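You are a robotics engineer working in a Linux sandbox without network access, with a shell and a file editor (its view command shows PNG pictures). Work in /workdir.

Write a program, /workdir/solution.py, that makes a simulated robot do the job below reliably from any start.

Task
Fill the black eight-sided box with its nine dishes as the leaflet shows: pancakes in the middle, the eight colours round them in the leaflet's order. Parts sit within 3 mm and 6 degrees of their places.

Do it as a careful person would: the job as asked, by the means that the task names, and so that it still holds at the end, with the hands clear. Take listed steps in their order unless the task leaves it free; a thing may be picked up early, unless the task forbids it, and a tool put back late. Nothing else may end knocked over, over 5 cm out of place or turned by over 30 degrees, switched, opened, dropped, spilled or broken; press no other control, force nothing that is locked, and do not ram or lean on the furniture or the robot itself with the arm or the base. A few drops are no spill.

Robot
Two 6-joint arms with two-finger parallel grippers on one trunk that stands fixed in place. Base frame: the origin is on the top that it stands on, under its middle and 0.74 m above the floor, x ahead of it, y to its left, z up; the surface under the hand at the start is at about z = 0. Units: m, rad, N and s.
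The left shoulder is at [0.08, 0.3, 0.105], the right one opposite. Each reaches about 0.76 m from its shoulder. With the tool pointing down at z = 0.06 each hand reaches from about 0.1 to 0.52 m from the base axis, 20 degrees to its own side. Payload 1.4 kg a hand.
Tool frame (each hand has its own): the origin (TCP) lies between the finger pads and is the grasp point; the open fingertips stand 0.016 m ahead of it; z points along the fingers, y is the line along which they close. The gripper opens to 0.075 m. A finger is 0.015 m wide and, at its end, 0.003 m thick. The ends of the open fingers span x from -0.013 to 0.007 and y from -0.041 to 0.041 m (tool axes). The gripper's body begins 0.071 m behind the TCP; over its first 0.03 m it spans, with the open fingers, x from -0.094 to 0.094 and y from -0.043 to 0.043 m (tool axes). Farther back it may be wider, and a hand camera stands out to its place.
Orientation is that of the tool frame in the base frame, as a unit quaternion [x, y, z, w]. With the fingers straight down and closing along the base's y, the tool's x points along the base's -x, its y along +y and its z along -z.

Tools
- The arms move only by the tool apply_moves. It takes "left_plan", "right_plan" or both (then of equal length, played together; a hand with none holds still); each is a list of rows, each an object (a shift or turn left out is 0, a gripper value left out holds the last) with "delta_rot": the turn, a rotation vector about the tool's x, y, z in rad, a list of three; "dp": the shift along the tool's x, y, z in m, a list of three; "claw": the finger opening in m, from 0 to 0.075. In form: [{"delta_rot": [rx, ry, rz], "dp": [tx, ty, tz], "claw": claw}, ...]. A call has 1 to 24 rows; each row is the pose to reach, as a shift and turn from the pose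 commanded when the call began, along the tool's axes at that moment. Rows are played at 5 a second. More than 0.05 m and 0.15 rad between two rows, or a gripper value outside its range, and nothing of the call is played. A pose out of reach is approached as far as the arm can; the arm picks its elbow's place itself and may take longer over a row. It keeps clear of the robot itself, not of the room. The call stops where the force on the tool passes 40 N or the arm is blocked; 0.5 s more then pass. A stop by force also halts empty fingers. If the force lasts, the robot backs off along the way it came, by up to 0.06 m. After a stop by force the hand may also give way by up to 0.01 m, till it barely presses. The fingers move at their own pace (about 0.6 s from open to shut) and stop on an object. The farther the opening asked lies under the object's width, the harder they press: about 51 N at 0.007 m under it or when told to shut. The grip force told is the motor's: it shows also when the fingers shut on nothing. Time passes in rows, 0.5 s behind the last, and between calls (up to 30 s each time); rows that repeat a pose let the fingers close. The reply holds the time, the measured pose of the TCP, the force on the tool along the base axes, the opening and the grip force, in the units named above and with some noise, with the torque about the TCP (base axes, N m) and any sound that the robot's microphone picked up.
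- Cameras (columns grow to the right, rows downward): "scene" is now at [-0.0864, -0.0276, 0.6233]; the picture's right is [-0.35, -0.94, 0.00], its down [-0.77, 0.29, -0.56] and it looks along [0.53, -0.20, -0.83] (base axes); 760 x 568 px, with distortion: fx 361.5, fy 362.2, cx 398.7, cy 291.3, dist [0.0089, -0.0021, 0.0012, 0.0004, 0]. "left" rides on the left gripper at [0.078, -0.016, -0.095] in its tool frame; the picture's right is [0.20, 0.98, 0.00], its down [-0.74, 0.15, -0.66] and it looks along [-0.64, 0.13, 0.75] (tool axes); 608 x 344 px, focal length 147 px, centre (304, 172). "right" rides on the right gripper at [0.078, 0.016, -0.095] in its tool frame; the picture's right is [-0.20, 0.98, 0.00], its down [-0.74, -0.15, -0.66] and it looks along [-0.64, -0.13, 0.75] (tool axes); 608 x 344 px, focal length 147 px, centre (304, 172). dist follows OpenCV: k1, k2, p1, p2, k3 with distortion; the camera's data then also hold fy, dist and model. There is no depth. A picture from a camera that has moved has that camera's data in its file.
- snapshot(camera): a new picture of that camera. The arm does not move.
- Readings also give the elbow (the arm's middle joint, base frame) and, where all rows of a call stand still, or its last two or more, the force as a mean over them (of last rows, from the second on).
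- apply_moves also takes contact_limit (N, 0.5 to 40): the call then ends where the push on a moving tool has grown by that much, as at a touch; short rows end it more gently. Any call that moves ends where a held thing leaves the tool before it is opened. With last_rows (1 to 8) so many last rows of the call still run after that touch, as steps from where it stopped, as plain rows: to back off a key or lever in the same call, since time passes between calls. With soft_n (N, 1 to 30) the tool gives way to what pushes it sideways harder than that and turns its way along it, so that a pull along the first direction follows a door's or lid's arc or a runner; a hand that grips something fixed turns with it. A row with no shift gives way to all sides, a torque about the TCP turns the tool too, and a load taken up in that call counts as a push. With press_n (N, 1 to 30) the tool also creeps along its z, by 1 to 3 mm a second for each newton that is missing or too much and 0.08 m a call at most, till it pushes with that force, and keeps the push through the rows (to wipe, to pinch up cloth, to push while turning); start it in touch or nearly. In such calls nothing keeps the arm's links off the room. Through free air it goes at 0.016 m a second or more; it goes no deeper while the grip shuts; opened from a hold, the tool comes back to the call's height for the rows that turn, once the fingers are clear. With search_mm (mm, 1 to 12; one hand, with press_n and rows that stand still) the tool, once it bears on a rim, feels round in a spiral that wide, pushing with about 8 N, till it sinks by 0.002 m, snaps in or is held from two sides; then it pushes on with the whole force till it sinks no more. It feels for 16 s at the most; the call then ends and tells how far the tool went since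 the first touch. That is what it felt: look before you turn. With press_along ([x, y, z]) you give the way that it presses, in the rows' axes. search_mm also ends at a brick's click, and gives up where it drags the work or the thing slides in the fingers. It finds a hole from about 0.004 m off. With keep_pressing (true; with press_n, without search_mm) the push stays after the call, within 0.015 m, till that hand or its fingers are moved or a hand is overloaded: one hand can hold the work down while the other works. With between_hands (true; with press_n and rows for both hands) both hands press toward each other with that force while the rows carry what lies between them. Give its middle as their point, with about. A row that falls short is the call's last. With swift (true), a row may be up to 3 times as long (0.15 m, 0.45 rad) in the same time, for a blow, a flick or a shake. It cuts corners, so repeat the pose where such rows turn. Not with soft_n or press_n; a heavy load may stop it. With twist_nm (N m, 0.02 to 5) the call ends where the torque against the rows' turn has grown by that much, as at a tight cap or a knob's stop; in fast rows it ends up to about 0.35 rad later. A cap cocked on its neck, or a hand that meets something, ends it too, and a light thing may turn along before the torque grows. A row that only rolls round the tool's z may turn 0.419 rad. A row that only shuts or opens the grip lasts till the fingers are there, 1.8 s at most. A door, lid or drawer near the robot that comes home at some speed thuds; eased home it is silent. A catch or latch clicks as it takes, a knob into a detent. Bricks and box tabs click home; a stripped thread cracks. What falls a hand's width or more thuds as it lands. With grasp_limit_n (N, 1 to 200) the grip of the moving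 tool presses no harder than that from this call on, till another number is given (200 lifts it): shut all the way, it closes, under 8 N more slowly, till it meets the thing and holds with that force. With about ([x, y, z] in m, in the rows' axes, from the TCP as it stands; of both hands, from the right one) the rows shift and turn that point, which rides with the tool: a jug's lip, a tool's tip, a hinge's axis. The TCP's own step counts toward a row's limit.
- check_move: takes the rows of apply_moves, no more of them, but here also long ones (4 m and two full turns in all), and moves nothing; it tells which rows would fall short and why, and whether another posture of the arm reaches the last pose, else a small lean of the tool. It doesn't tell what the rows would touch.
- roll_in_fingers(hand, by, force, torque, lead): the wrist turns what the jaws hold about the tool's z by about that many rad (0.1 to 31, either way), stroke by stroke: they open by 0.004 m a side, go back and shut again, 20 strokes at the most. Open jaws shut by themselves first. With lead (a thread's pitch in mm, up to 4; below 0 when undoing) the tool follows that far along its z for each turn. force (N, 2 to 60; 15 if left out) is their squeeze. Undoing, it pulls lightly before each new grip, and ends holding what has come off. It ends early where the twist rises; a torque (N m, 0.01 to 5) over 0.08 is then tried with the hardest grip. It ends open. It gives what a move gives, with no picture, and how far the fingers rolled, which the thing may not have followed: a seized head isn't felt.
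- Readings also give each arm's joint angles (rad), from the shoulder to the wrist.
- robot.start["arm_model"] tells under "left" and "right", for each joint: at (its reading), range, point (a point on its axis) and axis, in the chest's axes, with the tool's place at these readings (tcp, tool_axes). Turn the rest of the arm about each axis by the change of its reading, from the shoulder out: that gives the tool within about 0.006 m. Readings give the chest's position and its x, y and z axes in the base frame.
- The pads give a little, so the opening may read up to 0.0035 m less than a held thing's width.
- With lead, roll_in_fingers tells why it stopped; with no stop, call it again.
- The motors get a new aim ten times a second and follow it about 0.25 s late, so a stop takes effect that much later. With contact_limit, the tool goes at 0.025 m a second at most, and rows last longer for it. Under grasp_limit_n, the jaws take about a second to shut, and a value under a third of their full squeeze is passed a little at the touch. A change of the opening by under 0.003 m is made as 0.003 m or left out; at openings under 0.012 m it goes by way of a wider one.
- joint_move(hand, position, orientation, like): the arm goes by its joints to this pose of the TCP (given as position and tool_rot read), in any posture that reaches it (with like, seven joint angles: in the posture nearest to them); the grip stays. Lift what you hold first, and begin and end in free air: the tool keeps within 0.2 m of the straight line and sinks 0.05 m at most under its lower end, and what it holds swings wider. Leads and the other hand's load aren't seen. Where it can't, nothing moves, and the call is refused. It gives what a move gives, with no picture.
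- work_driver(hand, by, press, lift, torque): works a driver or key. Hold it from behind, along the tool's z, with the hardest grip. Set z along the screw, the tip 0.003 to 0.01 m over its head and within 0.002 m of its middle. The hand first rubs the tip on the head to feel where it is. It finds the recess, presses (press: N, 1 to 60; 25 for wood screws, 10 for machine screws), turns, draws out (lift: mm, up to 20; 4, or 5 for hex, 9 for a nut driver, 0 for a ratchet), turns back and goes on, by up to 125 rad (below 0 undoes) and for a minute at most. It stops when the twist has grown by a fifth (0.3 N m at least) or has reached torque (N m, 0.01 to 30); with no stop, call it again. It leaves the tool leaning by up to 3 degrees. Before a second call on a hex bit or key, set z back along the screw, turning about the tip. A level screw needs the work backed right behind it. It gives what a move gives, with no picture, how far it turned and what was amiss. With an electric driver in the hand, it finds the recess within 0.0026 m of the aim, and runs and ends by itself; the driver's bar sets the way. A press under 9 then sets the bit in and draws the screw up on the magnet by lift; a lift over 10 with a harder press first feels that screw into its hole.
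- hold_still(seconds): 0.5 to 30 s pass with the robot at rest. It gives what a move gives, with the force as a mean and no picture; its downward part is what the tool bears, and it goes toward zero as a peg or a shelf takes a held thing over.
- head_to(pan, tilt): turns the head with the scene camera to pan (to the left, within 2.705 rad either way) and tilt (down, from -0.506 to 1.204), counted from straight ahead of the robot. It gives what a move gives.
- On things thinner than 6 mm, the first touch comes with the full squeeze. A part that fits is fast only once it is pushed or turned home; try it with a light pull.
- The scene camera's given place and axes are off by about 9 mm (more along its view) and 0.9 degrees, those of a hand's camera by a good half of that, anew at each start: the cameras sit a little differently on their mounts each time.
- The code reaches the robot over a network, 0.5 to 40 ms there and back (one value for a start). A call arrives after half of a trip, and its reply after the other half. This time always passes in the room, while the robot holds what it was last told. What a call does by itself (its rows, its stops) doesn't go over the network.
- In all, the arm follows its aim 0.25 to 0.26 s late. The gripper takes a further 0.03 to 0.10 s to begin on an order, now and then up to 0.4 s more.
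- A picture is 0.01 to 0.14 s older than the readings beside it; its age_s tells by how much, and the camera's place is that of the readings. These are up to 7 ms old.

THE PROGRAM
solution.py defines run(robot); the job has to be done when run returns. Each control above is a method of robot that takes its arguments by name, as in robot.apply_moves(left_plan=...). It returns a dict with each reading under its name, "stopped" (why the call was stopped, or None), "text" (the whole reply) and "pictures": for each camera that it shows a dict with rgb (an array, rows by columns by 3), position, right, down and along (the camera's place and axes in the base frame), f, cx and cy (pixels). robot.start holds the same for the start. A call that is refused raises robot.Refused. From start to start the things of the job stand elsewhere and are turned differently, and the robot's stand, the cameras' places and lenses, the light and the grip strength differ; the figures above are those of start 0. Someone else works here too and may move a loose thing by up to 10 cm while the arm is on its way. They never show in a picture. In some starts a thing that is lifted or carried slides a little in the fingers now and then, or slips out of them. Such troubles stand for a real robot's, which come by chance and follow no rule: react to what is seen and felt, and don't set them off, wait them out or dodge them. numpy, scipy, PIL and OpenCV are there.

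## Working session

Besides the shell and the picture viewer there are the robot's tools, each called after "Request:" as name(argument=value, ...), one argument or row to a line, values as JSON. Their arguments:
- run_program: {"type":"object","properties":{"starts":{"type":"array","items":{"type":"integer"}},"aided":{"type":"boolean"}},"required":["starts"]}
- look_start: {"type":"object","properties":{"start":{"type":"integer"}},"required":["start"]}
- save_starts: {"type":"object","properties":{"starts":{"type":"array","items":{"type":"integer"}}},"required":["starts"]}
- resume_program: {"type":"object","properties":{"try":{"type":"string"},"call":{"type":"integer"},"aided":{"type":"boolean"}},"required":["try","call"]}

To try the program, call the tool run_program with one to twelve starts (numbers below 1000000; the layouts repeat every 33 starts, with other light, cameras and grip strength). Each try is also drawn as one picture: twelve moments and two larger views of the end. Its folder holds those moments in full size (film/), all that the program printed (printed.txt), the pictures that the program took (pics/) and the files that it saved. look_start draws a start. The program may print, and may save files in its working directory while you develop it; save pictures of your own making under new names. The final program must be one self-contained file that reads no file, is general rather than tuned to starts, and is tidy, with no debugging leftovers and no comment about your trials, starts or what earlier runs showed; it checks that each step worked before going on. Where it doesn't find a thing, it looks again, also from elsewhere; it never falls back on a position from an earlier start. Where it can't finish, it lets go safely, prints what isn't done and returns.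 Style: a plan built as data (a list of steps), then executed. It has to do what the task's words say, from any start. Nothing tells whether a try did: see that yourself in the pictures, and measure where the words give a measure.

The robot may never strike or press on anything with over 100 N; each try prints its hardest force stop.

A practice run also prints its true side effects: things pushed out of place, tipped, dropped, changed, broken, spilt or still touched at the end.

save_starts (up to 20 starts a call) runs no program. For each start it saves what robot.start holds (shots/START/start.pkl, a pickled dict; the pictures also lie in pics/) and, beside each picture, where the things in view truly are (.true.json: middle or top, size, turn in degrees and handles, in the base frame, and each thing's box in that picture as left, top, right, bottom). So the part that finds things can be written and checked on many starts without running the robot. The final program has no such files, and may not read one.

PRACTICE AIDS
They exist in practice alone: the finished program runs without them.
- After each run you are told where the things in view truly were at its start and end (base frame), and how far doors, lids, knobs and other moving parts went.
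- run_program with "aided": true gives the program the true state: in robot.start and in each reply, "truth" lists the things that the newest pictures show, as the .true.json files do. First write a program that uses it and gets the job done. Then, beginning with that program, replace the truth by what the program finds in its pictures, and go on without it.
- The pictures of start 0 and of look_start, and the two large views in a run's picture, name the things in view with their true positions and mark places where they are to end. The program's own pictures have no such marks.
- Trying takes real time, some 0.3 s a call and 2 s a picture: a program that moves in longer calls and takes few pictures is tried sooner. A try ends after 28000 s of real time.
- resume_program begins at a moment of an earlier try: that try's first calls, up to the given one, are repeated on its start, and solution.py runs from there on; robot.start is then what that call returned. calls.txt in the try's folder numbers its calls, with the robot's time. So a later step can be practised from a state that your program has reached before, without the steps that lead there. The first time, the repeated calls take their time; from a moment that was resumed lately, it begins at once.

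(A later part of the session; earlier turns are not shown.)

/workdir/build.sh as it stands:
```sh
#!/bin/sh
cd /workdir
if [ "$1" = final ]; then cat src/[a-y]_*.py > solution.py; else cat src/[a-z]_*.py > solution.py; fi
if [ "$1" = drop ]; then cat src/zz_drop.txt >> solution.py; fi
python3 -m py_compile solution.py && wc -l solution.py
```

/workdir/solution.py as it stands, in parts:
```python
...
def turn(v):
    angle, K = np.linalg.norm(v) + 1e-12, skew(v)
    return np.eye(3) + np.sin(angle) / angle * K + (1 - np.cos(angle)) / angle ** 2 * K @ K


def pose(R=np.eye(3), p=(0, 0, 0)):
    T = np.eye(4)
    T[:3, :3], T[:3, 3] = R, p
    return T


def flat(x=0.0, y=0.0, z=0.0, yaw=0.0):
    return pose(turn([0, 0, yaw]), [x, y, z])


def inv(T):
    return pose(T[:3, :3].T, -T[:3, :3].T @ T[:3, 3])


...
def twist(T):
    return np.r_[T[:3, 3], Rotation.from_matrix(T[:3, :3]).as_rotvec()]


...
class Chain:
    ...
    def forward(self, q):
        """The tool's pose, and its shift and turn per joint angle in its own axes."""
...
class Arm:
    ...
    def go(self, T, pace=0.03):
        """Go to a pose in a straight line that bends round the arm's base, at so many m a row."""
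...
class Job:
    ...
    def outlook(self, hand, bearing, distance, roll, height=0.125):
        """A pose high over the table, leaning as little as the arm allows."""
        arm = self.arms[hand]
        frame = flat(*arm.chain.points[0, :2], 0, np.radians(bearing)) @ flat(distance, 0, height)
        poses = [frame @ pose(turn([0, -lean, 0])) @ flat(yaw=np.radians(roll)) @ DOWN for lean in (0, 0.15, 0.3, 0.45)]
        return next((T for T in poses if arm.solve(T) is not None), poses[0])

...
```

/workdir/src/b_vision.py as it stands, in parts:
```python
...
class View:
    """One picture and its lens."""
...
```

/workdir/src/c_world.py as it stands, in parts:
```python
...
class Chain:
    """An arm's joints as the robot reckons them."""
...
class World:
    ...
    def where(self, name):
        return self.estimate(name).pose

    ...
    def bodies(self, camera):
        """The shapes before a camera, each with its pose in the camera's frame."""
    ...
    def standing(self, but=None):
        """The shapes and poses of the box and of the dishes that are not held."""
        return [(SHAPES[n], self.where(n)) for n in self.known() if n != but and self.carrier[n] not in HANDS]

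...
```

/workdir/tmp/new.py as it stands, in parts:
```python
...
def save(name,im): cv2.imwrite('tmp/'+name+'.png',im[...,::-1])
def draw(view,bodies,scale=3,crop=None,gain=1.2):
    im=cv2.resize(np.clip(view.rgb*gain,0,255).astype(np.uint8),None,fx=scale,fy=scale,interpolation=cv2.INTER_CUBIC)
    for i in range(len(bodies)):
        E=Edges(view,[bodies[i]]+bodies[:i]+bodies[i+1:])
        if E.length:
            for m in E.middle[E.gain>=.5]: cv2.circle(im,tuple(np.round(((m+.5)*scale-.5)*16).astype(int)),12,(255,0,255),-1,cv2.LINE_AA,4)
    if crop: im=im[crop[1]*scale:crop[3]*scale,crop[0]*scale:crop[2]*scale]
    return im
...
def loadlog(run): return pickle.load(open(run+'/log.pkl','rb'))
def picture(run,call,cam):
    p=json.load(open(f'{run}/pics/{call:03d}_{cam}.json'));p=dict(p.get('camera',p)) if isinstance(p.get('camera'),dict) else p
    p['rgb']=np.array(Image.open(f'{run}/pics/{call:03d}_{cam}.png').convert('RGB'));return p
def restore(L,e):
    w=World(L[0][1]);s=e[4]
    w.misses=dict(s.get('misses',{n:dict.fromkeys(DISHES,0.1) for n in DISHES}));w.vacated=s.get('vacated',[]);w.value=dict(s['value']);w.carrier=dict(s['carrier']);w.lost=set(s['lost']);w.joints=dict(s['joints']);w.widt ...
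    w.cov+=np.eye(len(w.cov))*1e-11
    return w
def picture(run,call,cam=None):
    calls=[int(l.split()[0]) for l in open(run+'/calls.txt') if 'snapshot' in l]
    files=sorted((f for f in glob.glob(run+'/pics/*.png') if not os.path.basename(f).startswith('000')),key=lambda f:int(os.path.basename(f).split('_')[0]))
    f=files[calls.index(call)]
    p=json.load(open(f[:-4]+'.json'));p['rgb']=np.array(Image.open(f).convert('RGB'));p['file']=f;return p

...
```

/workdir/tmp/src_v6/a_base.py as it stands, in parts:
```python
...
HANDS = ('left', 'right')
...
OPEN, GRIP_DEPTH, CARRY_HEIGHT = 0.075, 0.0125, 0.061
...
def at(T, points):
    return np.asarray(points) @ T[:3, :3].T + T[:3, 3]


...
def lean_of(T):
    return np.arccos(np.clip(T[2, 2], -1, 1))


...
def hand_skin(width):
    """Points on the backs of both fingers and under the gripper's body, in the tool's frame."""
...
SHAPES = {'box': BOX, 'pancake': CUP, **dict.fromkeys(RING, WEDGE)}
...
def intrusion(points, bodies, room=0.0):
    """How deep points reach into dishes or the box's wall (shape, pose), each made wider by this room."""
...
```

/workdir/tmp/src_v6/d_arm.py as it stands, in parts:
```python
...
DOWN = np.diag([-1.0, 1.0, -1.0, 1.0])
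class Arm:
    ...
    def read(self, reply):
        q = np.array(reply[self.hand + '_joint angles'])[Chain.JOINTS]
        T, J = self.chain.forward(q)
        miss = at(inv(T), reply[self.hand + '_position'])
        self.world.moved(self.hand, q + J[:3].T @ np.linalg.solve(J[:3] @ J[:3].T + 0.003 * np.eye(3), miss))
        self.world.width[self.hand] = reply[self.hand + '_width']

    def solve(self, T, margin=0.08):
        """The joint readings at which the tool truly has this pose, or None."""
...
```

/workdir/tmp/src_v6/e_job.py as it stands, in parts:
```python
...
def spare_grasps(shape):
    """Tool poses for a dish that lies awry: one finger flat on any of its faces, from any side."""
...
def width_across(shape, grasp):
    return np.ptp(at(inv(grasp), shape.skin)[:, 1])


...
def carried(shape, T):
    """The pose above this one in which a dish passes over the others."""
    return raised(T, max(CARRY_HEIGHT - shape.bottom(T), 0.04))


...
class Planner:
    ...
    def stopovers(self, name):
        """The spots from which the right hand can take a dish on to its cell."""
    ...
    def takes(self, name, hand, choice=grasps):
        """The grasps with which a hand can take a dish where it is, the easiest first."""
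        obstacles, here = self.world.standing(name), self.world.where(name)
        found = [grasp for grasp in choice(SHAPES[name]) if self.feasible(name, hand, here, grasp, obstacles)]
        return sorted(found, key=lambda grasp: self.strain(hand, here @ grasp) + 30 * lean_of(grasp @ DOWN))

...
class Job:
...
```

Request:
run_program(
  starts=[1,4,5,7],
  aided=true,
)

```text
start 1: the program ran to its end; ended at 408 s after 192 calls; force stops 0; side effects: none; picture: runs/016_start1/film.png
truly, at the start (base frame, m): eight-sided lacquer box middle [0.295, -0.17, 0.015], turned -90.0 degrees; carrot dish middle [0.41, -0.383, 0.022], turned -108.0 degrees; cucumber dish middle [0.231, 0.009, 0.022], turned 80.0 degrees; beef dish middle [0.204, -0.478, 0.022], turned -47.0 degrees; egg yolk dish middle [0.315, 0.106, 0.022], turned 5.0 degrees; red cabbage dish middle [0.292, -0.36, 0.022], turned -17.0 degrees; radish dish middle [0.315, 0.01, 0.022], turned -95.0 degrees; red pepper dish middle [0.367, -0.479, 0.022], turned -10.0 degrees; black mushroom dish middle [0.23, 0.106, 0.022], turned 175.0 degrees; pancake dish middle [0.412, 0.002, 0.029], turned -150.0 degrees; tray of four dishes middle [0.316, -0.426, 0.007], turned -95.0 degrees; platter leaflet middle [0.582, -0.169, 0.133], turned -91.0 degrees; tray of five dishes middle [0.315, 0.058, 0.007], turned -90.0 degrees
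truly, at the end (base frame, m): eight-sided lacquer box middle [0.295, -0.17, 0.015], turned -90.0 degrees; carrot dish middle [0.353, -0.17, 0.026], turned -90.0 degrees; cucumber dish middle [0.231, 0.009, 0.022], turned 80.0 degrees; beef dish middle [0.279, -0.286, 0.03], turned -180.0 degrees; egg yolk dish middle [0.315, 0.106, 0.022], turned 5.0 degrees; red cabbage dish middle [0.237, -0.17, 0.026], turned 90.0 degrees; radish dish middle [0.315, 0.01, 0.022], turned -95.0 degrees; red pepper dish middle [0.295, -0.111, 0.026], turned 1.0 degrees; black mushroom dish middle [0.23, 0.106, 0.022], turned 175.0 degrees; pancake dish middle [0.412, 0.002, 0.029], turned -150.0 degrees; tray of four dishes middle [0.316, -0.427, 0.007], turned -95.0 degrees; tray of five dishes middle [0.315, 0.058, 0.007], turned -90.0 degrees; patchwork cloth middle [0.325, -0.739, 0.025], its own corners [[0.334, -0.753, 0.005], [0.318, -0.851, 0.008], [0.316, -0.719, 0.062], [0.28, -0.653, 0.006]], 15% lying open; flat bamboo basket middle [0.305, -0.745, 0.018], turned -90.0 degrees; platter leaflet middle [0.582, -0.169, 0.133], turned -91.0 degrees
Gave up: no way to the box for: beef. Not seen in place: cucumber, beef, egg yolk, radish, black mushroom, pancake.
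{'calls': 192, 'pics': 76, 't': 408.4} real 439 cpu 149 troubles 13

start 4: the program ran to its end; ended at 254 s after 122 calls; force stops 0; side effects: none; picture: runs/016_start4/film.png
truly, at the start (base frame, m): eight-sided lacquer box middle [0.246, -0.211, 0.015], turned -86.0 degrees; carrot dish middle [0.296, -0.406, 0.022], turned -119.0 degrees; cucumber dish middle [0.158, -0.038, 0.022], turned 84.0 degrees; beef dish middle [0.218, -0.497, 0.022], turned 69.0 degrees; egg yolk dish middle [0.363, 0.053, 0.022], turned 13.0 degrees; radish dish middle [0.252, -0.024, 0.022], turned -97.0 degrees; red pepper dish middle [0.338, -0.516, 0.022], turned -157.0 degrees; black mushroom dish middle [0.187, 0.067, 0.022], turned 6.0 degrees; pancake dish middle [0.333, -0.031, 0.029], turned 149.0 degrees; platter leaflet middle [0.535, -0.226, 0.133], turned -93.0 degrees; tray of four dishes middle [0.264, -0.458, 0.007], turned -95.0 degrees; tray of five dishes middle [0.254, 0.024, 0.007], turned -92.0 degrees
truly, at the end (base frame, m): eight-sided lacquer box middle [0.246, -0.211, 0.015], turned -86.0 degrees; carrot dish middle [0.296, -0.406, 0.022], turned -119.0 degrees; cucumber dish middle [0.158, -0.038, 0.022], turned 84.0 degrees; beef dish middle [0.218, -0.497, 0.022], turned 69.0 degrees; egg yolk dish middle [0.363, 0.053, 0.022], turned 13.0 degrees; red cabbage dish middle [0.196, -0.319, 0.032], turned -33.0 degrees; radish dish middle [0.252, -0.024, 0.022], turned -97.0 degrees; red pepper dish middle [0.24, -0.152, 0.026], turned 4.0 degrees; black mushroom dish middle [0.187, 0.067, 0.022], turned 6.0 degrees; pancake dish middle [0.333, -0.031, 0.029], turned 149.0 degrees; tray of four dishes middle [0.264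, -0.458, 0.007], turned -95.0 degrees; platter leaflet middle [0.535, -0.226, 0.133], turned -93.0 degrees; tray of five dishes middle [0.254, 0.024, 0.007], turned -92.0 degrees; patchwork cloth middle [0.275, -0.789, 0.025], its own corners [[0.284, -0.803, 0.005], [0.268, -0.901, 0.008], [0.266, -0.769, 0.062], [0.23, -0.703, 0.006]], 15% lying open; flat bamboo basket middle [0.255, -0.795, 0.018], turned -90.0 degrees
Gave up: the right arm stopped: it fell short. Not seen in place: carrot, cucumber, beef, egg yolk, red cabbage, radish, black mushroom, pancake.
{'calls': 122, 'pics': 40, 't': 254.2} real 243 cpu 76 troubles 13

start 5: the program ran to its end; ended at 713 s after 429 calls; force stops 0; side effects: none; picture: runs/016_start5/film.png
truly, at the start (base frame, m): eight-sided lacquer box middle [0.246, -0.192, 0.015], turned -98.0 degrees; carrot dish middle [0.325, -0.412, 0.022], turned -80.0 degrees; cucumber dish middle [0.176, -0.004, 0.022], turned 80.0 degrees; beef dish middle [0.198, -0.511, 0.022], turned -98.0 degrees; egg yolk dish middle [0.261, 0.092, 0.022], turned 5.0 degrees; red cabbage dish middle [0.187, -0.408, 0.022], turned -163.0 degrees; radish dish middle [0.26, -0.004, 0.022], turned -95.0 degrees; red pepper dish middle [0.325, -0.508, 0.022], turned -5.0 degrees; black mushroom dish middle [0.163, 0.079, 0.022], turned -3.0 degrees; pancake dish middle [0.339, 0.062, 0.029], turned 89.0 degrees; platter leaflet middle [0.525, -0.218, 0.133], turned -89.0 degrees; tray of four dishes middle [0.27, -0.46, 0.007], turned -90.0 degrees; tray of five dishes middle [0.261, 0.044, 0.007], turned -90.0 degrees
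truly, at the end (base frame, m): eight-sided lacquer box middle [0.246, -0.192, 0.015], turned -98.0 degrees; carrot dish middle [0.304, -0.2, 0.026], turned -97.0 degrees; cucumber dish middle [0.281, -0.238, 0.026], turned -143.0 degrees; beef dish middle [0.238, -0.25, 0.026], turned 172.0 degrees; egg yolk dish middle [0.199, -0.228, 0.026], turned 128.0 degrees; red cabbage dish middle [0.188, -0.183, 0.026], turned 83.0 degrees; radish dish middle [0.211, -0.146, 0.026], turned 37.0 degrees; red pepper dish middle [0.254, -0.134, 0.026], turned -8.0 degrees; black mushroom dish middle [0.292, -0.156, 0.026], turned -52.0 degrees; pancake dish middle [0.246, -0.192, 0.033], turned 82.0 degrees; tray of four dishes middle [0.27, -0.46, 0.007], turned -90.0 degrees; platter leaflet middle [0.525, -0.218, 0.133], turned -89.0 degrees; tray of five dishes middle [0.261, 0.044, 0.007], turned -90.0 degrees; patchwork cloth middle [0.275, -0.789, 0.025], its own corners [[0.284, -0.803, 0.005], [0.268, -0.901, 0.008], [0.266, -0.769, 0.062], [0.23, -0.703, 0.006]], 15% lying open; flat bamboo basket middle [0.255, -0.795, 0.018], turned -90.0 degrees
{'calls': 429, 'pics': 154, 't': 713.3} real 687 cpu 100 troubles 5

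start 7: the program ran to its end; ended at 2959 s after 866 calls; force stops 0; side effects: none; picture: runs/016_start7/film.png
truly, at the start (base frame, m): eight-sided lacquer box middle [0.356, -0.206, 0.015], turned 8.0 degrees; carrot dish middle [0.424, -0.41, 0.022], turned 99.0 degrees; cucumber dish middle [0.231, 0.006, 0.022], turned 80.0 degrees; beef dish middle [0.238, -0.535, 0.022], turned -55.0 degrees; egg yolk dish middle [0.316, 0.102, 0.022], turned 5.0 degrees; red cabbage dish middle [0.314, -0.404, 0.022], turned 121.0 degrees; radish dish middle [0.315, 0.006, 0.022], turned -95.0 degrees; red pepper dish middle [0.375, -0.508, 0.022], turned -5.0 degrees; black mushroom dish middle [0.231, 0.103, 0.022], turned 175.0 degrees; pancake dish middle [0.421, 0.123, 0.029], turned -111.0 degrees; platter leaflet middle [0.598, -0.286, 0.133], turned -90.0 degrees; tray of four dishes middle [0.32, -0.46, 0.007], turned -90.0 degrees; tray of five dishes middle [0.316, 0.054, 0.007], turned -90.0 degrees
truly, at the end (base frame, m): eight-sided lacquer box middle [0.356, -0.205, 0.015], turned 8.0 degrees; carrot dish middle [0.415, -0.197, 0.026], turned -83.0 degrees; cucumber dish middle [0.231, 0.006, 0.022], turned 80.0 degrees; beef dish middle [0.364, -0.263, 0.026], turned -173.0 degrees; egg yolk dish middle [0.306, -0.068, 0.023], turned 114.0 degrees; red cabbage dish middle [0.298, -0.214, 0.026], turned 98.0 degrees; radish dish middle [0.31, -0.169, 0.029], turned -127.0 degrees; red pepper dish middle [0.349, -0.147, 0.026], turned 8.0 degrees; black mushroom dish middle [0.391, -0.159, 0.026], turned -38.0 degrees; pancake dish middle [0.421, 0.123, 0.029], turned -111.0 degrees; tray of four dishes middle [0.32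, -0.461, 0.007], turned -90.0 degrees; platter leaflet middle [0.598, -0.286, 0.133], turned -90.0 degrees; tray of five dishes middle [0.316, 0.054, 0.007], turned -90.0 degrees; patchwork cloth middle [0.325, -0.789, 0.025], its own corners [[0.334, -0.803, 0.005], [0.318, -0.901, 0.008], [0.316, -0.769, 0.062], [0.28, -0.703, 0.006]], 15% lying open; flat bamboo basket middle [0.305, -0.795, 0.018], turned -90.0 degrees
Gave up: cannot find: egg yolk. Not seen in place: cucumber, egg yolk, pancake.
{'calls': 866, 'pics': 341, 't': 2958.6} real 3244 cpu 1535 troubles 13
```

```bash
cd /workdir; for s in 1 4 5; do echo == $s; grep -v "no fit\|steer\|  grip" runs/016_start$s/notes.txt | awk '/DROPPED/{p=1} p' | cut -c1-220 | head -42; done
```

```text
== 1
[161 308s] DROPPED beef share 0.89 [ 294.68 -240.35   98.55]
[161 308s] TROUBLE dropped on purpose
[162 309s]   LOSE ('beef',)
[165 313s] search right still lost ['beef']
[167 319s] search right still lost ['beef']
[167 319s] FALLEN 1 beef not found [ 297.05 -240.14   27.94] 0 175 true [[0.279, -0.286, 0.03], -180.0, 49]
[169 340s] search right still lost ['beef']
[169 340s] FALLEN 2 beef FOUND [ 281.99 -288.5    31.1 ] 49 180 true [[0.279, -0.286, 0.03], -180.0, 49]
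[170 358s]   LOSE ('beef',)
[171 358s]   UPSET beef table q 0.73 chi 575 [-0.41 -0.2  15.65  0.13 49.34 -0.04]
[171 358s] search right still lost []
[171 358s] TROUBLE no way to the box for: beef
[172 363s]   LOSE ('beef',)
[173 363s]   UPSET beef table q 0.74 chi 568 [ 0.07  0.01 15.81  0.48 48.99 -0.26]
[173 363s] search right still lost []
[173 363s] TROUBLE no way to the box for: beef
[174 368s]   LOSE ('beef',)
[175 368s]   UPSET beef table q 0.69 chi 573 [-0.19 -0.05 15.92  0.98 49.24 -0.34]
[175 368s] search right still lost []
[175 368s] TROUBLE no way to the box for: beef
[176 372s]   LOSE ('beef',)
[177 372s]   UPSET beef table q 0.73 chi 572 [ 0.01  0.   15.81  0.86 49.18 -0.41]
[177 372s] search right still lost []
[177 372s] TROUBLE no way to the box for: beef
[178 377s]   LOSE ('beef',)
[179 377s]   UPSET beef table q 0.70 chi 573 [-0.17 -0.05 16.06  1.03 49.26 -0.4 ]
[179 377s] search right still lost []
[179 377s] TROUBLE no way to the box for: beef
[180 381s]   LOSE ('beef',)
[181 381s]   UPSET beef table q 0.71 chi 571 [ 0.04 -0.   16.08  0.82 49.16 -0.42]
[181 381s] search right still lost []
[181 381s] TROUBLE no way to the box for: beef
[182 386s]   LOSE ('beef',)
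[183 386s]   UPSET beef table q 0.73 chi 570 [-0.06 -0.06 15.82  0.11 49.11 -0.11]
[183 386s] search right still lost []
[183 386s] TROUBLE no way to the box for: beef
[184 390s]   LOSE ('beef',)
[185 390s]   UPSET beef table q 0.73 chi 567 [-0.07 -0.03 15.91 -0.11 49.03  0.06]
[185 390s] search right still lost []
[185 390s] TROUBLE no way to the box for: beef
[186 394s]   LOSE ('beef',)
[187 394s]   UPSET beef table q 0.73 chi 568 [-0.08 -0.02 15.99  0.1  49.05 -0.01]
== 4
[60 121s] DROPPED red cabbage share 0.49 [ 200.61 -280.97   96.91]
[60 121s] TROUBLE dropped on purpose
[61 123s]   LOSE ('red cabbage',)
[64 126s] search right still lost ['red cabbage']
[66 132s] search right still lost ['red cabbage']
[66 132s] FALLEN 1 red cabbage not found [ 203.12 -280.82   28.03] 0 -3 true [[0.196, -0.319, 0.032], -33.0, 53]
[68 149s] search right still lost ['red cabbage']
[68 149s] FALLEN 2 red cabbage not found [ 203.18 -280.59   28.  ] 0 -3 true [[0.196, -0.319, 0.032], -33.0, 53]
[70 167s] search right still lost ['red cabbage']
[70 167s] FALLEN 3 red cabbage FOUND [ 192.06 -314.43   33.31] 53 -33 true [[0.196, -0.319, 0.032], -33.0, 53]
[70 167s] PICK red cabbage right lean 15 at [ 201.33 -303.52   22.57]
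[74 196s] search right still lost []
[75 197s] TROUBLE the right arm stopped: it fell short
[75 197s] PICK red cabbage right lean 15 at [ 201.2  -303.35   23.2 ]
[78 200s] search right still lost []
[79 202s] TROUBLE the right arm stopped: it fell short
[79 202s] PICK red cabbage right lean 15 at [ 201.31 -303.37   23.15]
[82 204s] search right still lost []
[83 206s] TROUBLE the right arm stopped: it fell short
[83 206s] PICK red cabbage right lean 15 at [ 201.32 -303.38   23.06]
[86 208s] search right still lost []
[87 210s] TROUBLE the right arm stopped: it fell short
[87 210s] PICK red cabbage right lean 15 at [ 201.31 -303.38   23.12]
[90 213s] search right still lost []
[91 214s] TROUBLE the right arm stopped: it fell short
[91 214s] PICK red cabbage right lean 15 at [ 201.29 -303.39   23.26]
[94 216s] search right still lost []
[95 219s] TROUBLE the right arm stopped: it fell short
[95 219s] PICK red cabbage right lean 15 at [ 201.28 -303.38   23.28]
[98 221s] search right still lost []
[99 223s] TROUBLE the right arm stopped: it fell short
[99 223s] PICK red cabbage right lean 15 at [ 201.25 -303.37   23.39]
[102 225s] search right still lost []
[103 227s] TROUBLE the right arm stopped: it fell short
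[103 227s] PICK red cabbage right lean 15 at [ 201.26 -303.37   23.34]
[106 230s] search right still lost []
[107 232s] TROUBLE the right arm stopped: it fell short
[107 232s] PICK red cabbage right lean 15 at [ 201.26 -303.37   23.32]
[110 234s] search right still lost []
[111 236s] TROUBLE the right arm stopped: it fell short
[111 236s] PICK red cabbage right lean 15 at [ 201.26 -303.38   23.33]
[114 238s] search right still lost []
== 5
[25 56s] DROPPED red pepper share 0.63 [ 282.78 -242.54   95.89]
[25 56s] TROUBLE dropped on purpose
[26 57s]   LOSE ('red pepper',)
[29 61s] search right still lost []
[29 61s] PICK red pepper right lean 0 at [ 277.81 -247.94   22.12]
[31 67s]   UPSET red pepper box q 0.87 chi 302 [-12.11   0.61   1.47   1.59  19.67  -0.01]
[31 67s] search right still lost []
[31 67s] TROUBLE the red pepper has moved
[31 67s] PICK red pepper right lean 0 at [ 284.91 -257.46   24.  ]
[33 70s] search right still lost []
[44 84s] LOWER red pepper True [ 261.19 -131.89] in hand [-4.45  0.03  0.02] lean 0.4
[46 89s] search right still lost []
[60 107s] RELEASED red pepper box [0.84 0.03 0.14] True
[60 107s] PICK red cabbage right lean 0 at [ 192.74 -405.56    5.  ]
[63 116s] search right still lost []
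[70 126s] LOWER red cabbage True [ 195.74 -181.14] in hand [-4.16 -0.01  0.06] lean 0.5
[72 135s] DROPPED red cabbage share 0.78 [ 208.59 -209.87   96.79]
[72 135s] TROUBLE dropped on purpose
[73 136s]   LOSE ('red cabbage',)
[76 140s] search right still lost []
[76 140s] PICK red cabbage right lean 0 at [ 213.66 -227.14   14.6 ]
[78 145s] search right still lost []
[85 154s] LOWER red cabbage True [ 196.08 -181.15] in hand [-5.1   0.19  0.17] lean 0.2
[87 158s] search right still lost []
[100 175s] RELEASED red cabbage box [1.15 0.03 0.54] True
[100 175s] PICK carrot right lean 0 at [ 331.87 -410.18    5.06]
[103 184s] search right still lost []
[111 195s] LOWER carrot True [ 311.09 -197.31] in hand [-4.27  0.01  0.86] lean 0.5
[112 198s] DROPPED carrot share 0.36 [ 325.1  -321.99   95.16]
[112 198s] TROUBLE dropped on purpose
[113 200s]   LOSE ('carrot',)
[116 203s] search right still lost []
[116 203s] PICK carrot right lean 0 at [ 321.16 -366.13    8.76]
[118 209s]   UPSET carrot table q 0.77 chi 52 [ 0.78  4.19  2.86 13.21 -1.95  0.32]
[118 209s] search right still lost []
[118 209s] TROUBLE the carrot has moved
[118 209s] PICK carrot right lean 0 at [ 321.38 -360.9    11.28]
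[120 212s] search right still lost []
[129 224s] LOWER carrot True [ 311.19 -196.57] in hand [-3.91 -0.09 -0.53] lean 0.3
[132 230s] search right still lost []
[159 266s] RELEASED carrot box [0.58 0.01 0.28] True
[159 266s] PICK beef right lean 0 at [ 204.08 -509.07    4.86]
```

```bash
cd /workdir; grep -v "no fit\|steer\|  grip" runs/016_start7/notes.txt | awk '/DROPPED/{p=1} p' | grep -v "search .* still lost \['egg yolk'\]" | cut -c1-220 | head -70; grep -n "^7[3-6] " runs/016_start4/calls.txt | cut -c1-300; python3 - <<'EOF'
exec(open('/workdir/tmp/new.py').read())
L=loadlog('runs/016_start4')
for e in L:
    if e[0]=='call' and e[1] in (71,72,73,75,76): print(e[1],e[2],np.array(e[4]['right_joint angles']),e[4]['right_position'],e[4]['right_force'],e[4]['stopped'],len(e[3].get('right_plan',[])))
    if e[0]=='move' and e[1] in (72,73,): print(e[5][-1])
ch=Chain(L[0][1],'right');print(ch.limits)
EOF
```

```text
[244 386s] DROPPED radish share 0.85 [ 304.85 -161.84   97.96]
[244 386s] TROUBLE dropped on purpose
[245 388s]   LOSE ('radish',)
[248 392s] search right still lost ['radish']
[250 398s] search right still lost ['radish']
[250 398s] FALLEN 1 radish not found [ 305.77 -160.87   27.93] 0 48 true [[0.304, -0.173, 0.038], -12.0, 90]
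[261 443s] CAL left offsets [  4.59  -6.25   0.31 -28.73  33.28   4.65] base [ -9.18  -3.43  -3.5    4.72 -11.56  -2.84] mount [-4.04 -2.53  6.84  3.21 -1.42 12.09]
[264 450s] search left still lost ['radish']
[264 450s] FALLEN 2 radish not found [ 305.84 -160.93   27.94] 0 48 true [[0.304, -0.173, 0.038], -12.0, 90]
[269 478s] search right still lost ['radish']
[269 478s] FALLEN 3 radish FOUND [ 302.3  -173.95   42.06] 84 168 true [[0.304, -0.173, 0.038], -12.0, 90]
[269 478s] PICK radish right lean 60 at [ 299.85 -191.6    40.28]
[272 507s] search right still lost []
[274 509s] TROUBLE the fingers did not get round the radish
[274 509s] PICK radish right lean 60 at [ 298.63 -191.22   45.58]
[276 511s] search right still lost []
[297 534s] LOWER radish False [ 341.77 -423.21] in hand [ -1.27 -21.2   13.83] lean 59.3
[300 543s] search right still lost []
[320 570s]   UPSET radish table q 0.67 chi 97 [11.15  5.3  -2.16 -0.47  0.48 11.27]
[320 570s] RELEASED radish table [244.73   5.04  45.88] False
[320 570s] PICK radish right lean 0 at [ 339.74 -416.12    4.93]
[323 576s] search right still lost []
[330 589s] LOWER radish True [ 307.99 -173.73] in hand [-2.99  0.03  0.64] lean 0.7
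[332 593s] search right still lost []
[351 620s]   UPSET radish box q 0.67 chi 117 [ -4.1   -3.36   7.31 -12.59  12.16  -1.95]
[351 620s] RELEASED radish box [ 4.59  6.66 12.59] False
[351 620s] PICK radish right lean 0 at [ 312.76 -174.14   16.77]
[353 624s] search right still lost []
[353 624s] TROUBLE no room for the fingers at the radish
[354 629s]   LOSE ('radish',)
[355 629s] search right still lost []
[356 637s]   LOSE ('egg yolk',)
[357 637s] search right still lost []
[358 641s]   LOSE ('cucumber',)
[359 641s] search right still lost []
[359 641s] TROUBLE no way to the box for: radish, egg yolk, cucumber
[359 641s] PICK radish right lean 0 at [ 308.11 -176.61   14.11]
[361 649s] search right still lost []
[369 664s] LOWER radish True [ 307.88 -173.77] in hand [-4.33 -0.08 -0.72] lean 1.6
[371 666s] search right still lost []
[392 696s]   UPSET radish box q 0.64 chi 181 [ 0.05  3.14 10.84 -1.94  2.57 -0.32]
[392 696s] RELEASED radish box [3.16 9.93 3.84] False
[392 696s] PICK radish right lean 0 at [ 307.01 -176.9    20.06]
[394 699s] search right still lost []
[396 703s]   UPSET radish box q 0.58 chi 68 [  3.55  -5.11  -3.29 -11.52  -6.42  -0.71]
[398 709s]   UPSET radish box q 0.63 chi 40 [ 0.45 -2.66 -3.76  1.95  0.5   2.6 ]
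[410 725s]   UPSET radish right q 0.54 chi 102 [-2.16  4.01 -1.6   8.64  3.07 -1.  ]
[410 725s] LOWER radish True [ 307.83 -173.82] in hand [-5.68 -0.53 -0.95] lean 9.0
[412 728s] search right still lost []
[433 756s] TROUBLE the radish does not go down
[436 761s] LOWER radish True [ 307.82 -173.77] in hand [-4.53 -0.1   0.18] lean 7.9
[438 763s] search right still lost []
[462 796s] RELEASED radish box [1.1  0.25 0.92] True
[462 796s] PICK egg yolk right lean 15 at [314.33  99.09   5.4 ]
[466 808s] search right still lost []
[479 826s] LOWER egg yolk False [301.33  11.04] in hand [-4.76  0.01  1.08] lean 16.3
[481 832s] search right still lost []
[488 846s] RELEASED egg yolk table [265.94   4.96 172.94] False
[488 846s] PICK egg yolk right lean 0 at [300.77  10.27   4.99]
[491 855s] search right still lost []
[505 870s] LOWER egg yolk True [ 319.05 -254.84] in hand [-0.16 -0.17 -0.96] lean 0.2
[506 876s] DROPPED egg yolk share 0.45 [ 308.58 -122.38  100.49]
[506 876s] TROUBLE dropped on purpose
[507 878s]   LOSE ('egg yolk',)
[514 895s] FALLEN 1 egg yolk not found [ 309.43 -121.13   27.97] 0 -121 true [[0.306, -0.068, 0.023], 114.0, 157]
[516 917s] FALLEN 2 egg yolk not found [ 309.37 -121.09   27.96] 0 -121 true [[0.306, -0.068, 0.023], 114.0, 157]
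[518 935s]   LOSE ('egg yolk',)
[518 935s] FALLEN 3 egg yolk not found [313.3  -81.2   30.48] 92 -175 true [[0.306, -0.068, 0.023], 114.0, 157]
[522 973s] FALLEN 4 egg yolk not found [313.3  -81.2   30.48] 92 -175 true [[0.306, -0.068, 0.023], 114.0, 157]
[527 1011s] FALLEN 5 egg yolk not found [313.3  -81.2   30.48] 92 -175 true [[0.306, -0.068, 0.023], 114.0, 157]
73:73 195.7 s apply_moves
74:74 195.7 s snapshot
75:75 197.4 s apply_moves
76:76 198.3 s joint_move
71 apply_moves [-0.1   0.01  0.    1.85  1.29  1.25 -0.47] [0.2935, -0.289, 0.1185] [3.9, -1.1, 1.4] None 24
72 apply_moves [-0.98 -0.42  0.    2.4   1.29  0.93  0.43] [0.2089, -0.3153, 0.1155] [1.0, 0.4, 0.9] None 24
73 apply_moves [-1.19 -0.46  0.    2.46  1.36  0.9   0.46] [0.196, -0.3193, 0.1156] [1.4, -1.9, 0.6] None 7
[-1.2  -0.46  2.47  1.37  0.89  0.46]
75 apply_moves [-1.21 -0.44  0.    2.48  1.35  0.9   0.44] [0.1945, -0.3211, 0.1106] [-0.2, -0.2, 1.5] None 18
76 joint_move [-1.21 -0.44  0.    2.48  1.36  0.9   0.44] [0.1942, -0.3202, 0.1111] [0.4, 2.3, -2.5] None 0
[[-2.58  3.02]
 [-1.54  2.06]
 [ 0.03  3.05]
 [-1.54  1.54]
 [ 0.03  3.11]
 [-2.06  2.06]]
```

```bash
cd /workdir; export OMP_NUM_THREADS=1; cat > tmp/t67.py <<'EOF'
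exec(open('/workdir/tmp/new.py').read())
class R: pass
def job_at(run,call):
    L=loadlog(run);e=[e for e in L if e[0]=='state' and e[1]==call][0]
    r=R();r.start=L[0][1];j=Job(r);w=restore(L,e);j.world=w;j.planner.world=w
    for a in j.arms.values(): a.world=w
    j.view=View(picture(run,call));j.cam=e[2]
    return j
if __name__=='__main__' and len(sys.argv)>3:
    j=job_at('runs/'+sys.argv[1],int(sys.argv[2]));w=j.world;P=j.planner;name=sys.argv[3];shape=SHAPES[name];w.lost.discard(name)
    T=w.where(name);obst=w.standing(name)
    for g in spare_grasps(shape):
        tool=T@g;lean=np.degrees(lean_of(tool@DOWN))
        if lean<62:
            claw=round(min(width_across(shape,g)+.009,OPEN),3);skin=at(tool,hand_skin(claw))
            print('lean %2.0f grasp lean %2.0f'%(lean,np.degrees(lean_of(g@DOWN))),g[:3,1],'reach',[[j.arms[h].solve(t) is not None for t in (carried(shape,T)@g,tool)] for h in HANDS],'low %.0f'%(skin[:,2].min()*1e3),'intr %.1f'%(intrusion(skin,obst,.001)*1e3),'w %.0f'%(width_across(shape,g)*1e3))
    print([len(P.takes(name,h,spare_grasps)) for h in HANDS],len(list(itertools.islice(P.stopovers(name),50))))
    save('a',draw(j.view,list(w.bodies(j.cam).values()),2))
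EOF
python3 tmp/t67.py 016_start1 173 beef
```

```text
lean 45 grasp lean 90 [0.38 0.92 0.  ] reach [[False, False], [False, False]] low -21 intr 10.2 w 63
lean 32 grasp lean 75 [0.38 0.92 0.  ] reach [[False, False], [False, True]] low -4 intr 14.6 w 63
lean 21 grasp lean 60 [0.38 0.92 0.  ] reach [[False, False], [False, True]] low -0 intr 0.0 w 63
lean 17 grasp lean 45 [0.38 0.92 0.  ] reach [[False, False], [True, True]] low 4 intr 0.0 w 63
lean 24 grasp lean 30 [0.38 0.92 0.  ] reach [[False, False], [True, True]] low 4 intr 0.0 w 63
lean 36 grasp lean 15 [0.38 0.92 0.  ] reach [[False, False], [True, True]] low 4 intr 0.0 w 63
lean 50 grasp lean  0 [0.38 0.92 0.  ] reach [[False, False], [True, True]] low -12 intr 0.0 w 63
lean 56 grasp lean 30 [1. 0. 0.] reach [[False, False], [False, False]] low -4 intr 0.0 w 55
lean 51 grasp lean 15 [1. 0. 0.] reach [[False, False], [False, False]] low 6 intr 0.0 w 55
lean 50 grasp lean  0 [1. 0. 0.] reach [[False, False], [False, False]] low 5 intr 0.0 w 55
lean 51 grasp lean 15 [1. 0. 0.] reach [[False, False], [False, False]] low 6 intr 0.0 w 55
lean 56 grasp lean 30 [1. 0. 0.] reach [[False, False], [False, False]] low -1 intr 0.0 w 55
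lean 50 grasp lean  0 [ 0.38 -0.92  0.  ] reach [[False, False], [False, False]] low -20 intr 0.0 w 63
lean 36 grasp lean 15 [ 0.38 -0.92  0.  ] reach [[False, False], [False, False]] low 4 intr 0.0 w 63
lean 24 grasp lean 30 [ 0.38 -0.92  0.  ] reach [[False, False], [False, False]] low 4 intr 0.0 w 63
lean 17 grasp lean 45 [ 0.38 -0.92  0.  ] reach [[False, False], [True, True]] low 4 intr 0.0 w 63
lean 21 grasp lean 60 [ 0.38 -0.92  0.  ] reach [[False, False], [True, True]] low -0 intr 0.0 w 63
lean 32 grasp lean 75 [ 0.38 -0.92  0.  ] reach [[False, False], [True, True]] low -4 intr 7.5 w 63
lean 45 grasp lean 90 [ 0.38 -0.92  0.  ] reach [[False, False], [True, True]] low -14 intr 8.3 w 63
lean 50 grasp lean  0 [-0.38 -0.92  0.  ] reach [[False, False], [False, True]] low -20 intr 0.0 w 63
lean 36 grasp lean 15 [-0.38 -0.92  0.  ] reach [[False, False], [True, True]] low 4 intr 0.0 w 63
lean 24 grasp lean 30 [-0.38 -0.92  0.  ] reach [[False, False], [True, True]] low 4 intr 0.0 w 63
lean 17 grasp lean 45 [-0.38 -0.92  0.  ] reach [[False, False], [True, True]] low 4 intr 0.0 w 63
lean 21 grasp lean 60 [-0.38 -0.92  0.  ] reach [[False, False], [True, True]] low -0 intr 0.0 w 63
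lean 32 grasp lean 75 [-0.38 -0.92  0.  ] reach [[False, False], [False, True]] low -4 intr 5.6 w 63
lean 45 grasp lean 90 [-0.38 -0.92  0.  ] reach [[False, False], [False, True]] low -13 intr 11.0 w 63
lean 56 grasp lean 30 [-1.  0.  0.] reach [[False, False], [True, True]] low -5 intr 0.0 w 55
lean 51 grasp lean 15 [-1.  0.  0.] reach [[False, False], [True, True]] low 6 intr 0.0 w 55
lean 50 grasp lean  0 [-1.  0.  0.] reach [[False, False], [False, True]] low 5 intr 0.0 w 55
lean 51 grasp lean 15 [-1.  0.  0.] reach [[False, False], [False, True]] low 6 intr 0.0 w 55
lean 56 grasp lean 30 [-1.  0.  0.] reach [[False, False], [False, False]] low -1 intr 0.0 w 55
lean 45 grasp lean 90 [-0.38  0.92  0.  ] reach [[False, False], [True, True]] low -21 intr 9.5 w 63
lean 32 grasp lean 75 [-0.38  0.92  0.  ] reach [[False, False], [True, True]] low -4 intr 10.0 w 63
lean 21 grasp lean 60 [-0.38  0.92  0.  ] reach [[False, False], [True, True]] low -0 intr 0.0 w 63
lean 17 grasp lean 45 [-0.38  0.92  0.  ] reach [[False, False], [True, True]] low 4 intr 0.0 w 63
lean 24 grasp lean 30 [-0.38  0.92  0.  ] reach [[False, False], [True, True]] low 4 intr 0.0 w 63
lean 36 grasp lean 15 [-0.38  0.92  0.  ] reach [[False, False], [True, True]] low 4 intr 0.0 w 63
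lean 50 grasp lean  0 [-0.38  0.92  0.  ] reach [[False, False], [True, True]] low -12 intr 0.0 w 63
lean 57 grasp lean 90 [0. 0. 1.] reach [[False, False], [False, False]] low -15 intr 4.2 w 30
lean 49 grasp lean 90 [0. 0. 1.] reach [[False, False], [False, False]] low 15 intr 8.1 w 30
lean 43 grasp lean 90 [0. 0. 1.] reach [[False, False], [False, False]] low 27 intr 1.4 w 30
lean 40 grasp lean 90 [0. 0. 1.] reach [[False, False], [False, False]] low 27 intr 2.0 w 30
lean 43 grasp lean 90 [0. 0. 1.] reach [[False, False], [False, False]] low 27 intr 1.4 w 30
lean 49 grasp lean 90 [0. 0. 1.] reach [[False, False], [False, False]] low 19 intr 1.6 w 30
lean 58 grasp lean 90 [0. 0. 1.] reach [[False, False], [False, False]] low -9 intr 3.9 w 30
lean 58 grasp lean 90 [ 0.  0. -1.] reach [[False, False], [True, True]] low -16 intr 3.3 w 30
lean 49 grasp lean 90 [ 0.  0. -1.] reach [[False, False], [True, True]] low 14 intr 1.6 w 30
lean 43 grasp lean 90 [ 0.  0. -1.] reach [[False, False], [True, True]] low 27 intr 1.4 w 30
lean 40 grasp lean 90 [ 0.  0. -1.] reach [[False, False], [False, True]] low 27 intr 2.0 w 30
lean 43 grasp lean 90 [ 0.  0. -1.] reach [[False, False], [False, True]] low 27 intr 1.4 w 30
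lean 49 grasp lean 90 [ 0.  0. -1.] reach [[False, False], [False, False]] low 19 intr 7.5 w 30
lean 57 grasp lean 90 [ 0.  0. -1.] reach [[False, False], [False, False]] low -9 intr 4.9 w 30
[0, 0] 50
```

View /workdir/tmp/a.png

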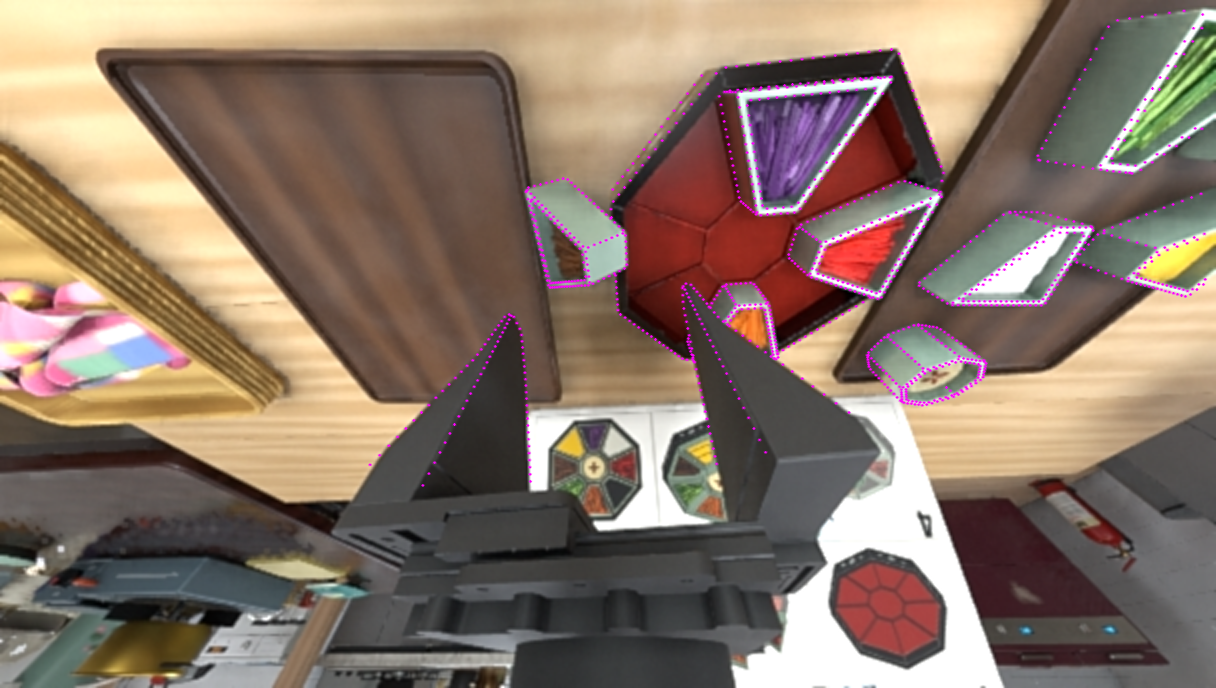

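```bash
cd /workdir; python3 - <<'EOF'
exec(open('/workdir/tmp/new.py').read())
L=loadlog('runs/016_start4')
e=[e for e in L if e[0]=='call' and e[1]==75][0]
open('solution.py','w').write('''
def run(robot):
    plan=%r
    print(robot.check_move(right_plan=plan)['text'][:900])
    print(robot.apply_moves(right_plan=plan)['text'][:600])
'''%e[3]['right_plan'])
EOF
```

```text
(no output)
```

Request:
resume_program(
  try="016_start4",
  call=74,
)

```text
start 4: the program ran to its end; ended at 197 s after 2 calls; force stops 0; side effects: none; picture: runs/017_start4/film.png
truly, at the start (base frame, m): eight-sided lacquer box middle [0.246, -0.211, 0.015], turned -86.0 degrees; carrot dish middle [0.296, -0.406, 0.022], turned -119.0 degrees; cucumber dish middle [0.158, -0.038, 0.022], turned 84.0 degrees; beef dish middle [0.218, -0.497, 0.022], turned 69.0 degrees; egg yolk dish middle [0.363, 0.053, 0.022], turned 13.0 degrees; radish dish middle [0.252, -0.024, 0.022], turned -97.0 degrees; red pepper dish middle [0.338, -0.516, 0.022], turned -157.0 degrees; black mushroom dish middle [0.187, 0.067, 0.022], turned 6.0 degrees; pancake dish middle [0.333, -0.031, 0.029], turned 149.0 degrees; platter leaflet middle [0.535, -0.226, 0.133], turned -93.0 degrees; tray of four dishes middle [0.264, -0.458, 0.007], turned -95.0 degrees; tray of five dishes middle [0.254, 0.024, 0.007], turned -92.0 degrees
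truly, at the end (base frame, m): eight-sided lacquer box middle [0.246, -0.211, 0.015], turned -86.0 degrees; carrot dish middle [0.296, -0.406, 0.022], turned -119.0 degrees; cucumber dish middle [0.158, -0.038, 0.022], turned 84.0 degrees; beef dish middle [0.218, -0.497, 0.022], turned 69.0 degrees; egg yolk dish middle [0.363, 0.053, 0.022], turned 13.0 degrees; red cabbage dish middle [0.196, -0.319, 0.032], turned -33.0 degrees; radish dish middle [0.252, -0.024, 0.022], turned -97.0 degrees; red pepper dish middle [0.24, -0.152, 0.026], turned 4.0 degrees; black mushroom dish middle [0.187, 0.067, 0.022], turned 6.0 degrees; pancake dish middle [0.333, -0.031, 0.029], turned 149.0 degrees; tray of four dishes middle [0.264, -0.458, 0.007], turned -95.0 degrees; tray of five dishes middle [0.254, 0.024, 0.007], turned -92.0 degrees; platter leaflet middle [0.535, -0.226, 0.133], turned -93.0 degrees
right hand would fall short: row 4, 5, 6, 7, 8, 9, 10, 11, 12, 13, 14, 15, 16, 17, 18 (row 4: the arm would meet the robot's body; short by 0.004 m and 0.0 rad; no clear posture reaches the last pose from here; it does with the tool turned by [0.017, 0.454, 0.262] rad about the base axes)
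t: 197.1
left_position: [0.395, 0.296, 0.115]
left_tool_rot: [0.0, 1.0, -0.003, -0.013]
left_force: [0.5, -0.1, 0.0]
left_torque: [-0.02, 0.0, -0.01]
left_width: 0.075
left_gripper_force: 0.2
left_joint angles: [0.007, 0.442, 0.0, 1.328, 1.396, 1.564, 0.009]
left_elbow: [0.1932, 0.2989, 0.3441]
right_position: [0.1945, -0.321, 0.1109]
right_tool_rot: [0.715, 0.607, 0.347, 0.017]
right_force: [0.2, 0.3, 0.4]
right_torque: [0.03, -0.01, 0.0]
right_width: 0.075
right_gripper_force: 0.2
right_joint angles: [-1.208, -0.447, 0.0, 2.478, 1.353, 0.897, 0.44]
right_elbow: [0.0269, -0.2119, 0.343]
right
```

```bash
cd /workdir; ./build.sh final; cat >> solution.py <<'EOF'


def run(robot):
    import pickle
    job = Job(robot); rng = np.random.default_rng(0); out = []
    for hand in HANDS:
        arm = job.arms[hand]; arm.go(job.outlook(hand, 0, 0.26, 0))
        back = inv(arm.chain.forward(arm.aim)[0]); n = 0
        while n < (500 if hand == 'right' else 100):
            b = rng.uniform(-1.4, 1.9) * (1 if hand == 'right' else -1); d = rng.uniform(0.1, 0.24); a = rng.uniform(0, 7); lean = rng.choice([0, rng.uniform(0, 1.0), rng.uniform(0, 1.0)])
            p = arm.chain.points[0, :2] + d * np.array([np.cos(b), np.sin(b)])
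            T = flat(*p, rng.uniform(0.03, 0.14)) @ pose(turn(lean * np.array([np.cos(a), np.sin(a), 0]))) @ flat(yaw=rng.uniform(0, 7)) @ DOWN
            q = arm.solve(T, 0.03)
            if q is None: continue
            row = twist(back @ T)
            r = robot.check_move(**{hand + '_plan': [{'dp': row[:3].tolist(), 'delta_rot': row[3:].tolist()}]})
            out.append((hand, T, q, r['text'])); n += 1
    pickle.dump((out, robot.start), open('cm.pkl', 'wb'))
EOF
```

```text
1773 solution.py
```

Request:
run_program(
  starts=[4],
  aided=true,
)

```text
start 4: the program ran to its end; ended at 25 s after 604 calls; force stops 0; side effects: none; picture: runs/018_start4/film.png
truly, at the start (base frame, m): eight-sided lacquer box middle [0.246, -0.211, 0.015], turned -86.0 degrees; carrot dish middle [0.296, -0.406, 0.022], turned -119.0 degrees; cucumber dish middle [0.158, -0.038, 0.022], turned 84.0 degrees; beef dish middle [0.218, -0.497, 0.022], turned 69.0 degrees; egg yolk dish middle [0.363, 0.053, 0.022], turned 13.0 degrees; radish dish middle [0.252, -0.024, 0.022], turned -97.0 degrees; red pepper dish middle [0.338, -0.516, 0.022], turned -157.0 degrees; black mushroom dish middle [0.187, 0.067, 0.022], turned 6.0 degrees; pancake dish middle [0.333, -0.031, 0.029], turned 149.0 degrees; platter leaflet middle [0.535, -0.226, 0.133], turned -93.0 degrees; tray of four dishes middle [0.264, -0.458, 0.007], turned -95.0 degrees; tray of five dishes middle [0.254, 0.024, 0.007], turned -92.0 degrees
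truly, at the end (base frame, m): eight-sided lacquer box middle [0.246, -0.211, 0.015], turned -86.0 degrees; carrot dish middle [0.296, -0.406, 0.022], turned -119.0 degrees; cucumber dish middle [0.158, -0.038, 0.022], turned 84.0 degrees; beef dish middle [0.218, -0.497, 0.022], turned 69.0 degrees; egg yolk dish middle [0.363, 0.053, 0.022], turned 13.0 degrees; red cabbage dish middle [0.184, -0.373, 0.022], turned -116.0 degrees; radish dish middle [0.252, -0.024, 0.022], turned -97.0 degrees; red pepper dish middle [0.338, -0.516, 0.022], turned -157.0 degrees; black mushroom dish middle [0.187, 0.067, 0.022], turned 6.0 degrees; pancake dish middle [0.333, -0.031, 0.029], turned 149.0 degrees; tray of four dishes middle [0.264, -0.458, 0.007], turned -95.0 degrees; platter leaflet middle [0.535, -0.226, 0.133], turned -93.0 degrees; tray of five dishes middle [0.254, 0.024, 0.007], turned -92.0 degrees
```

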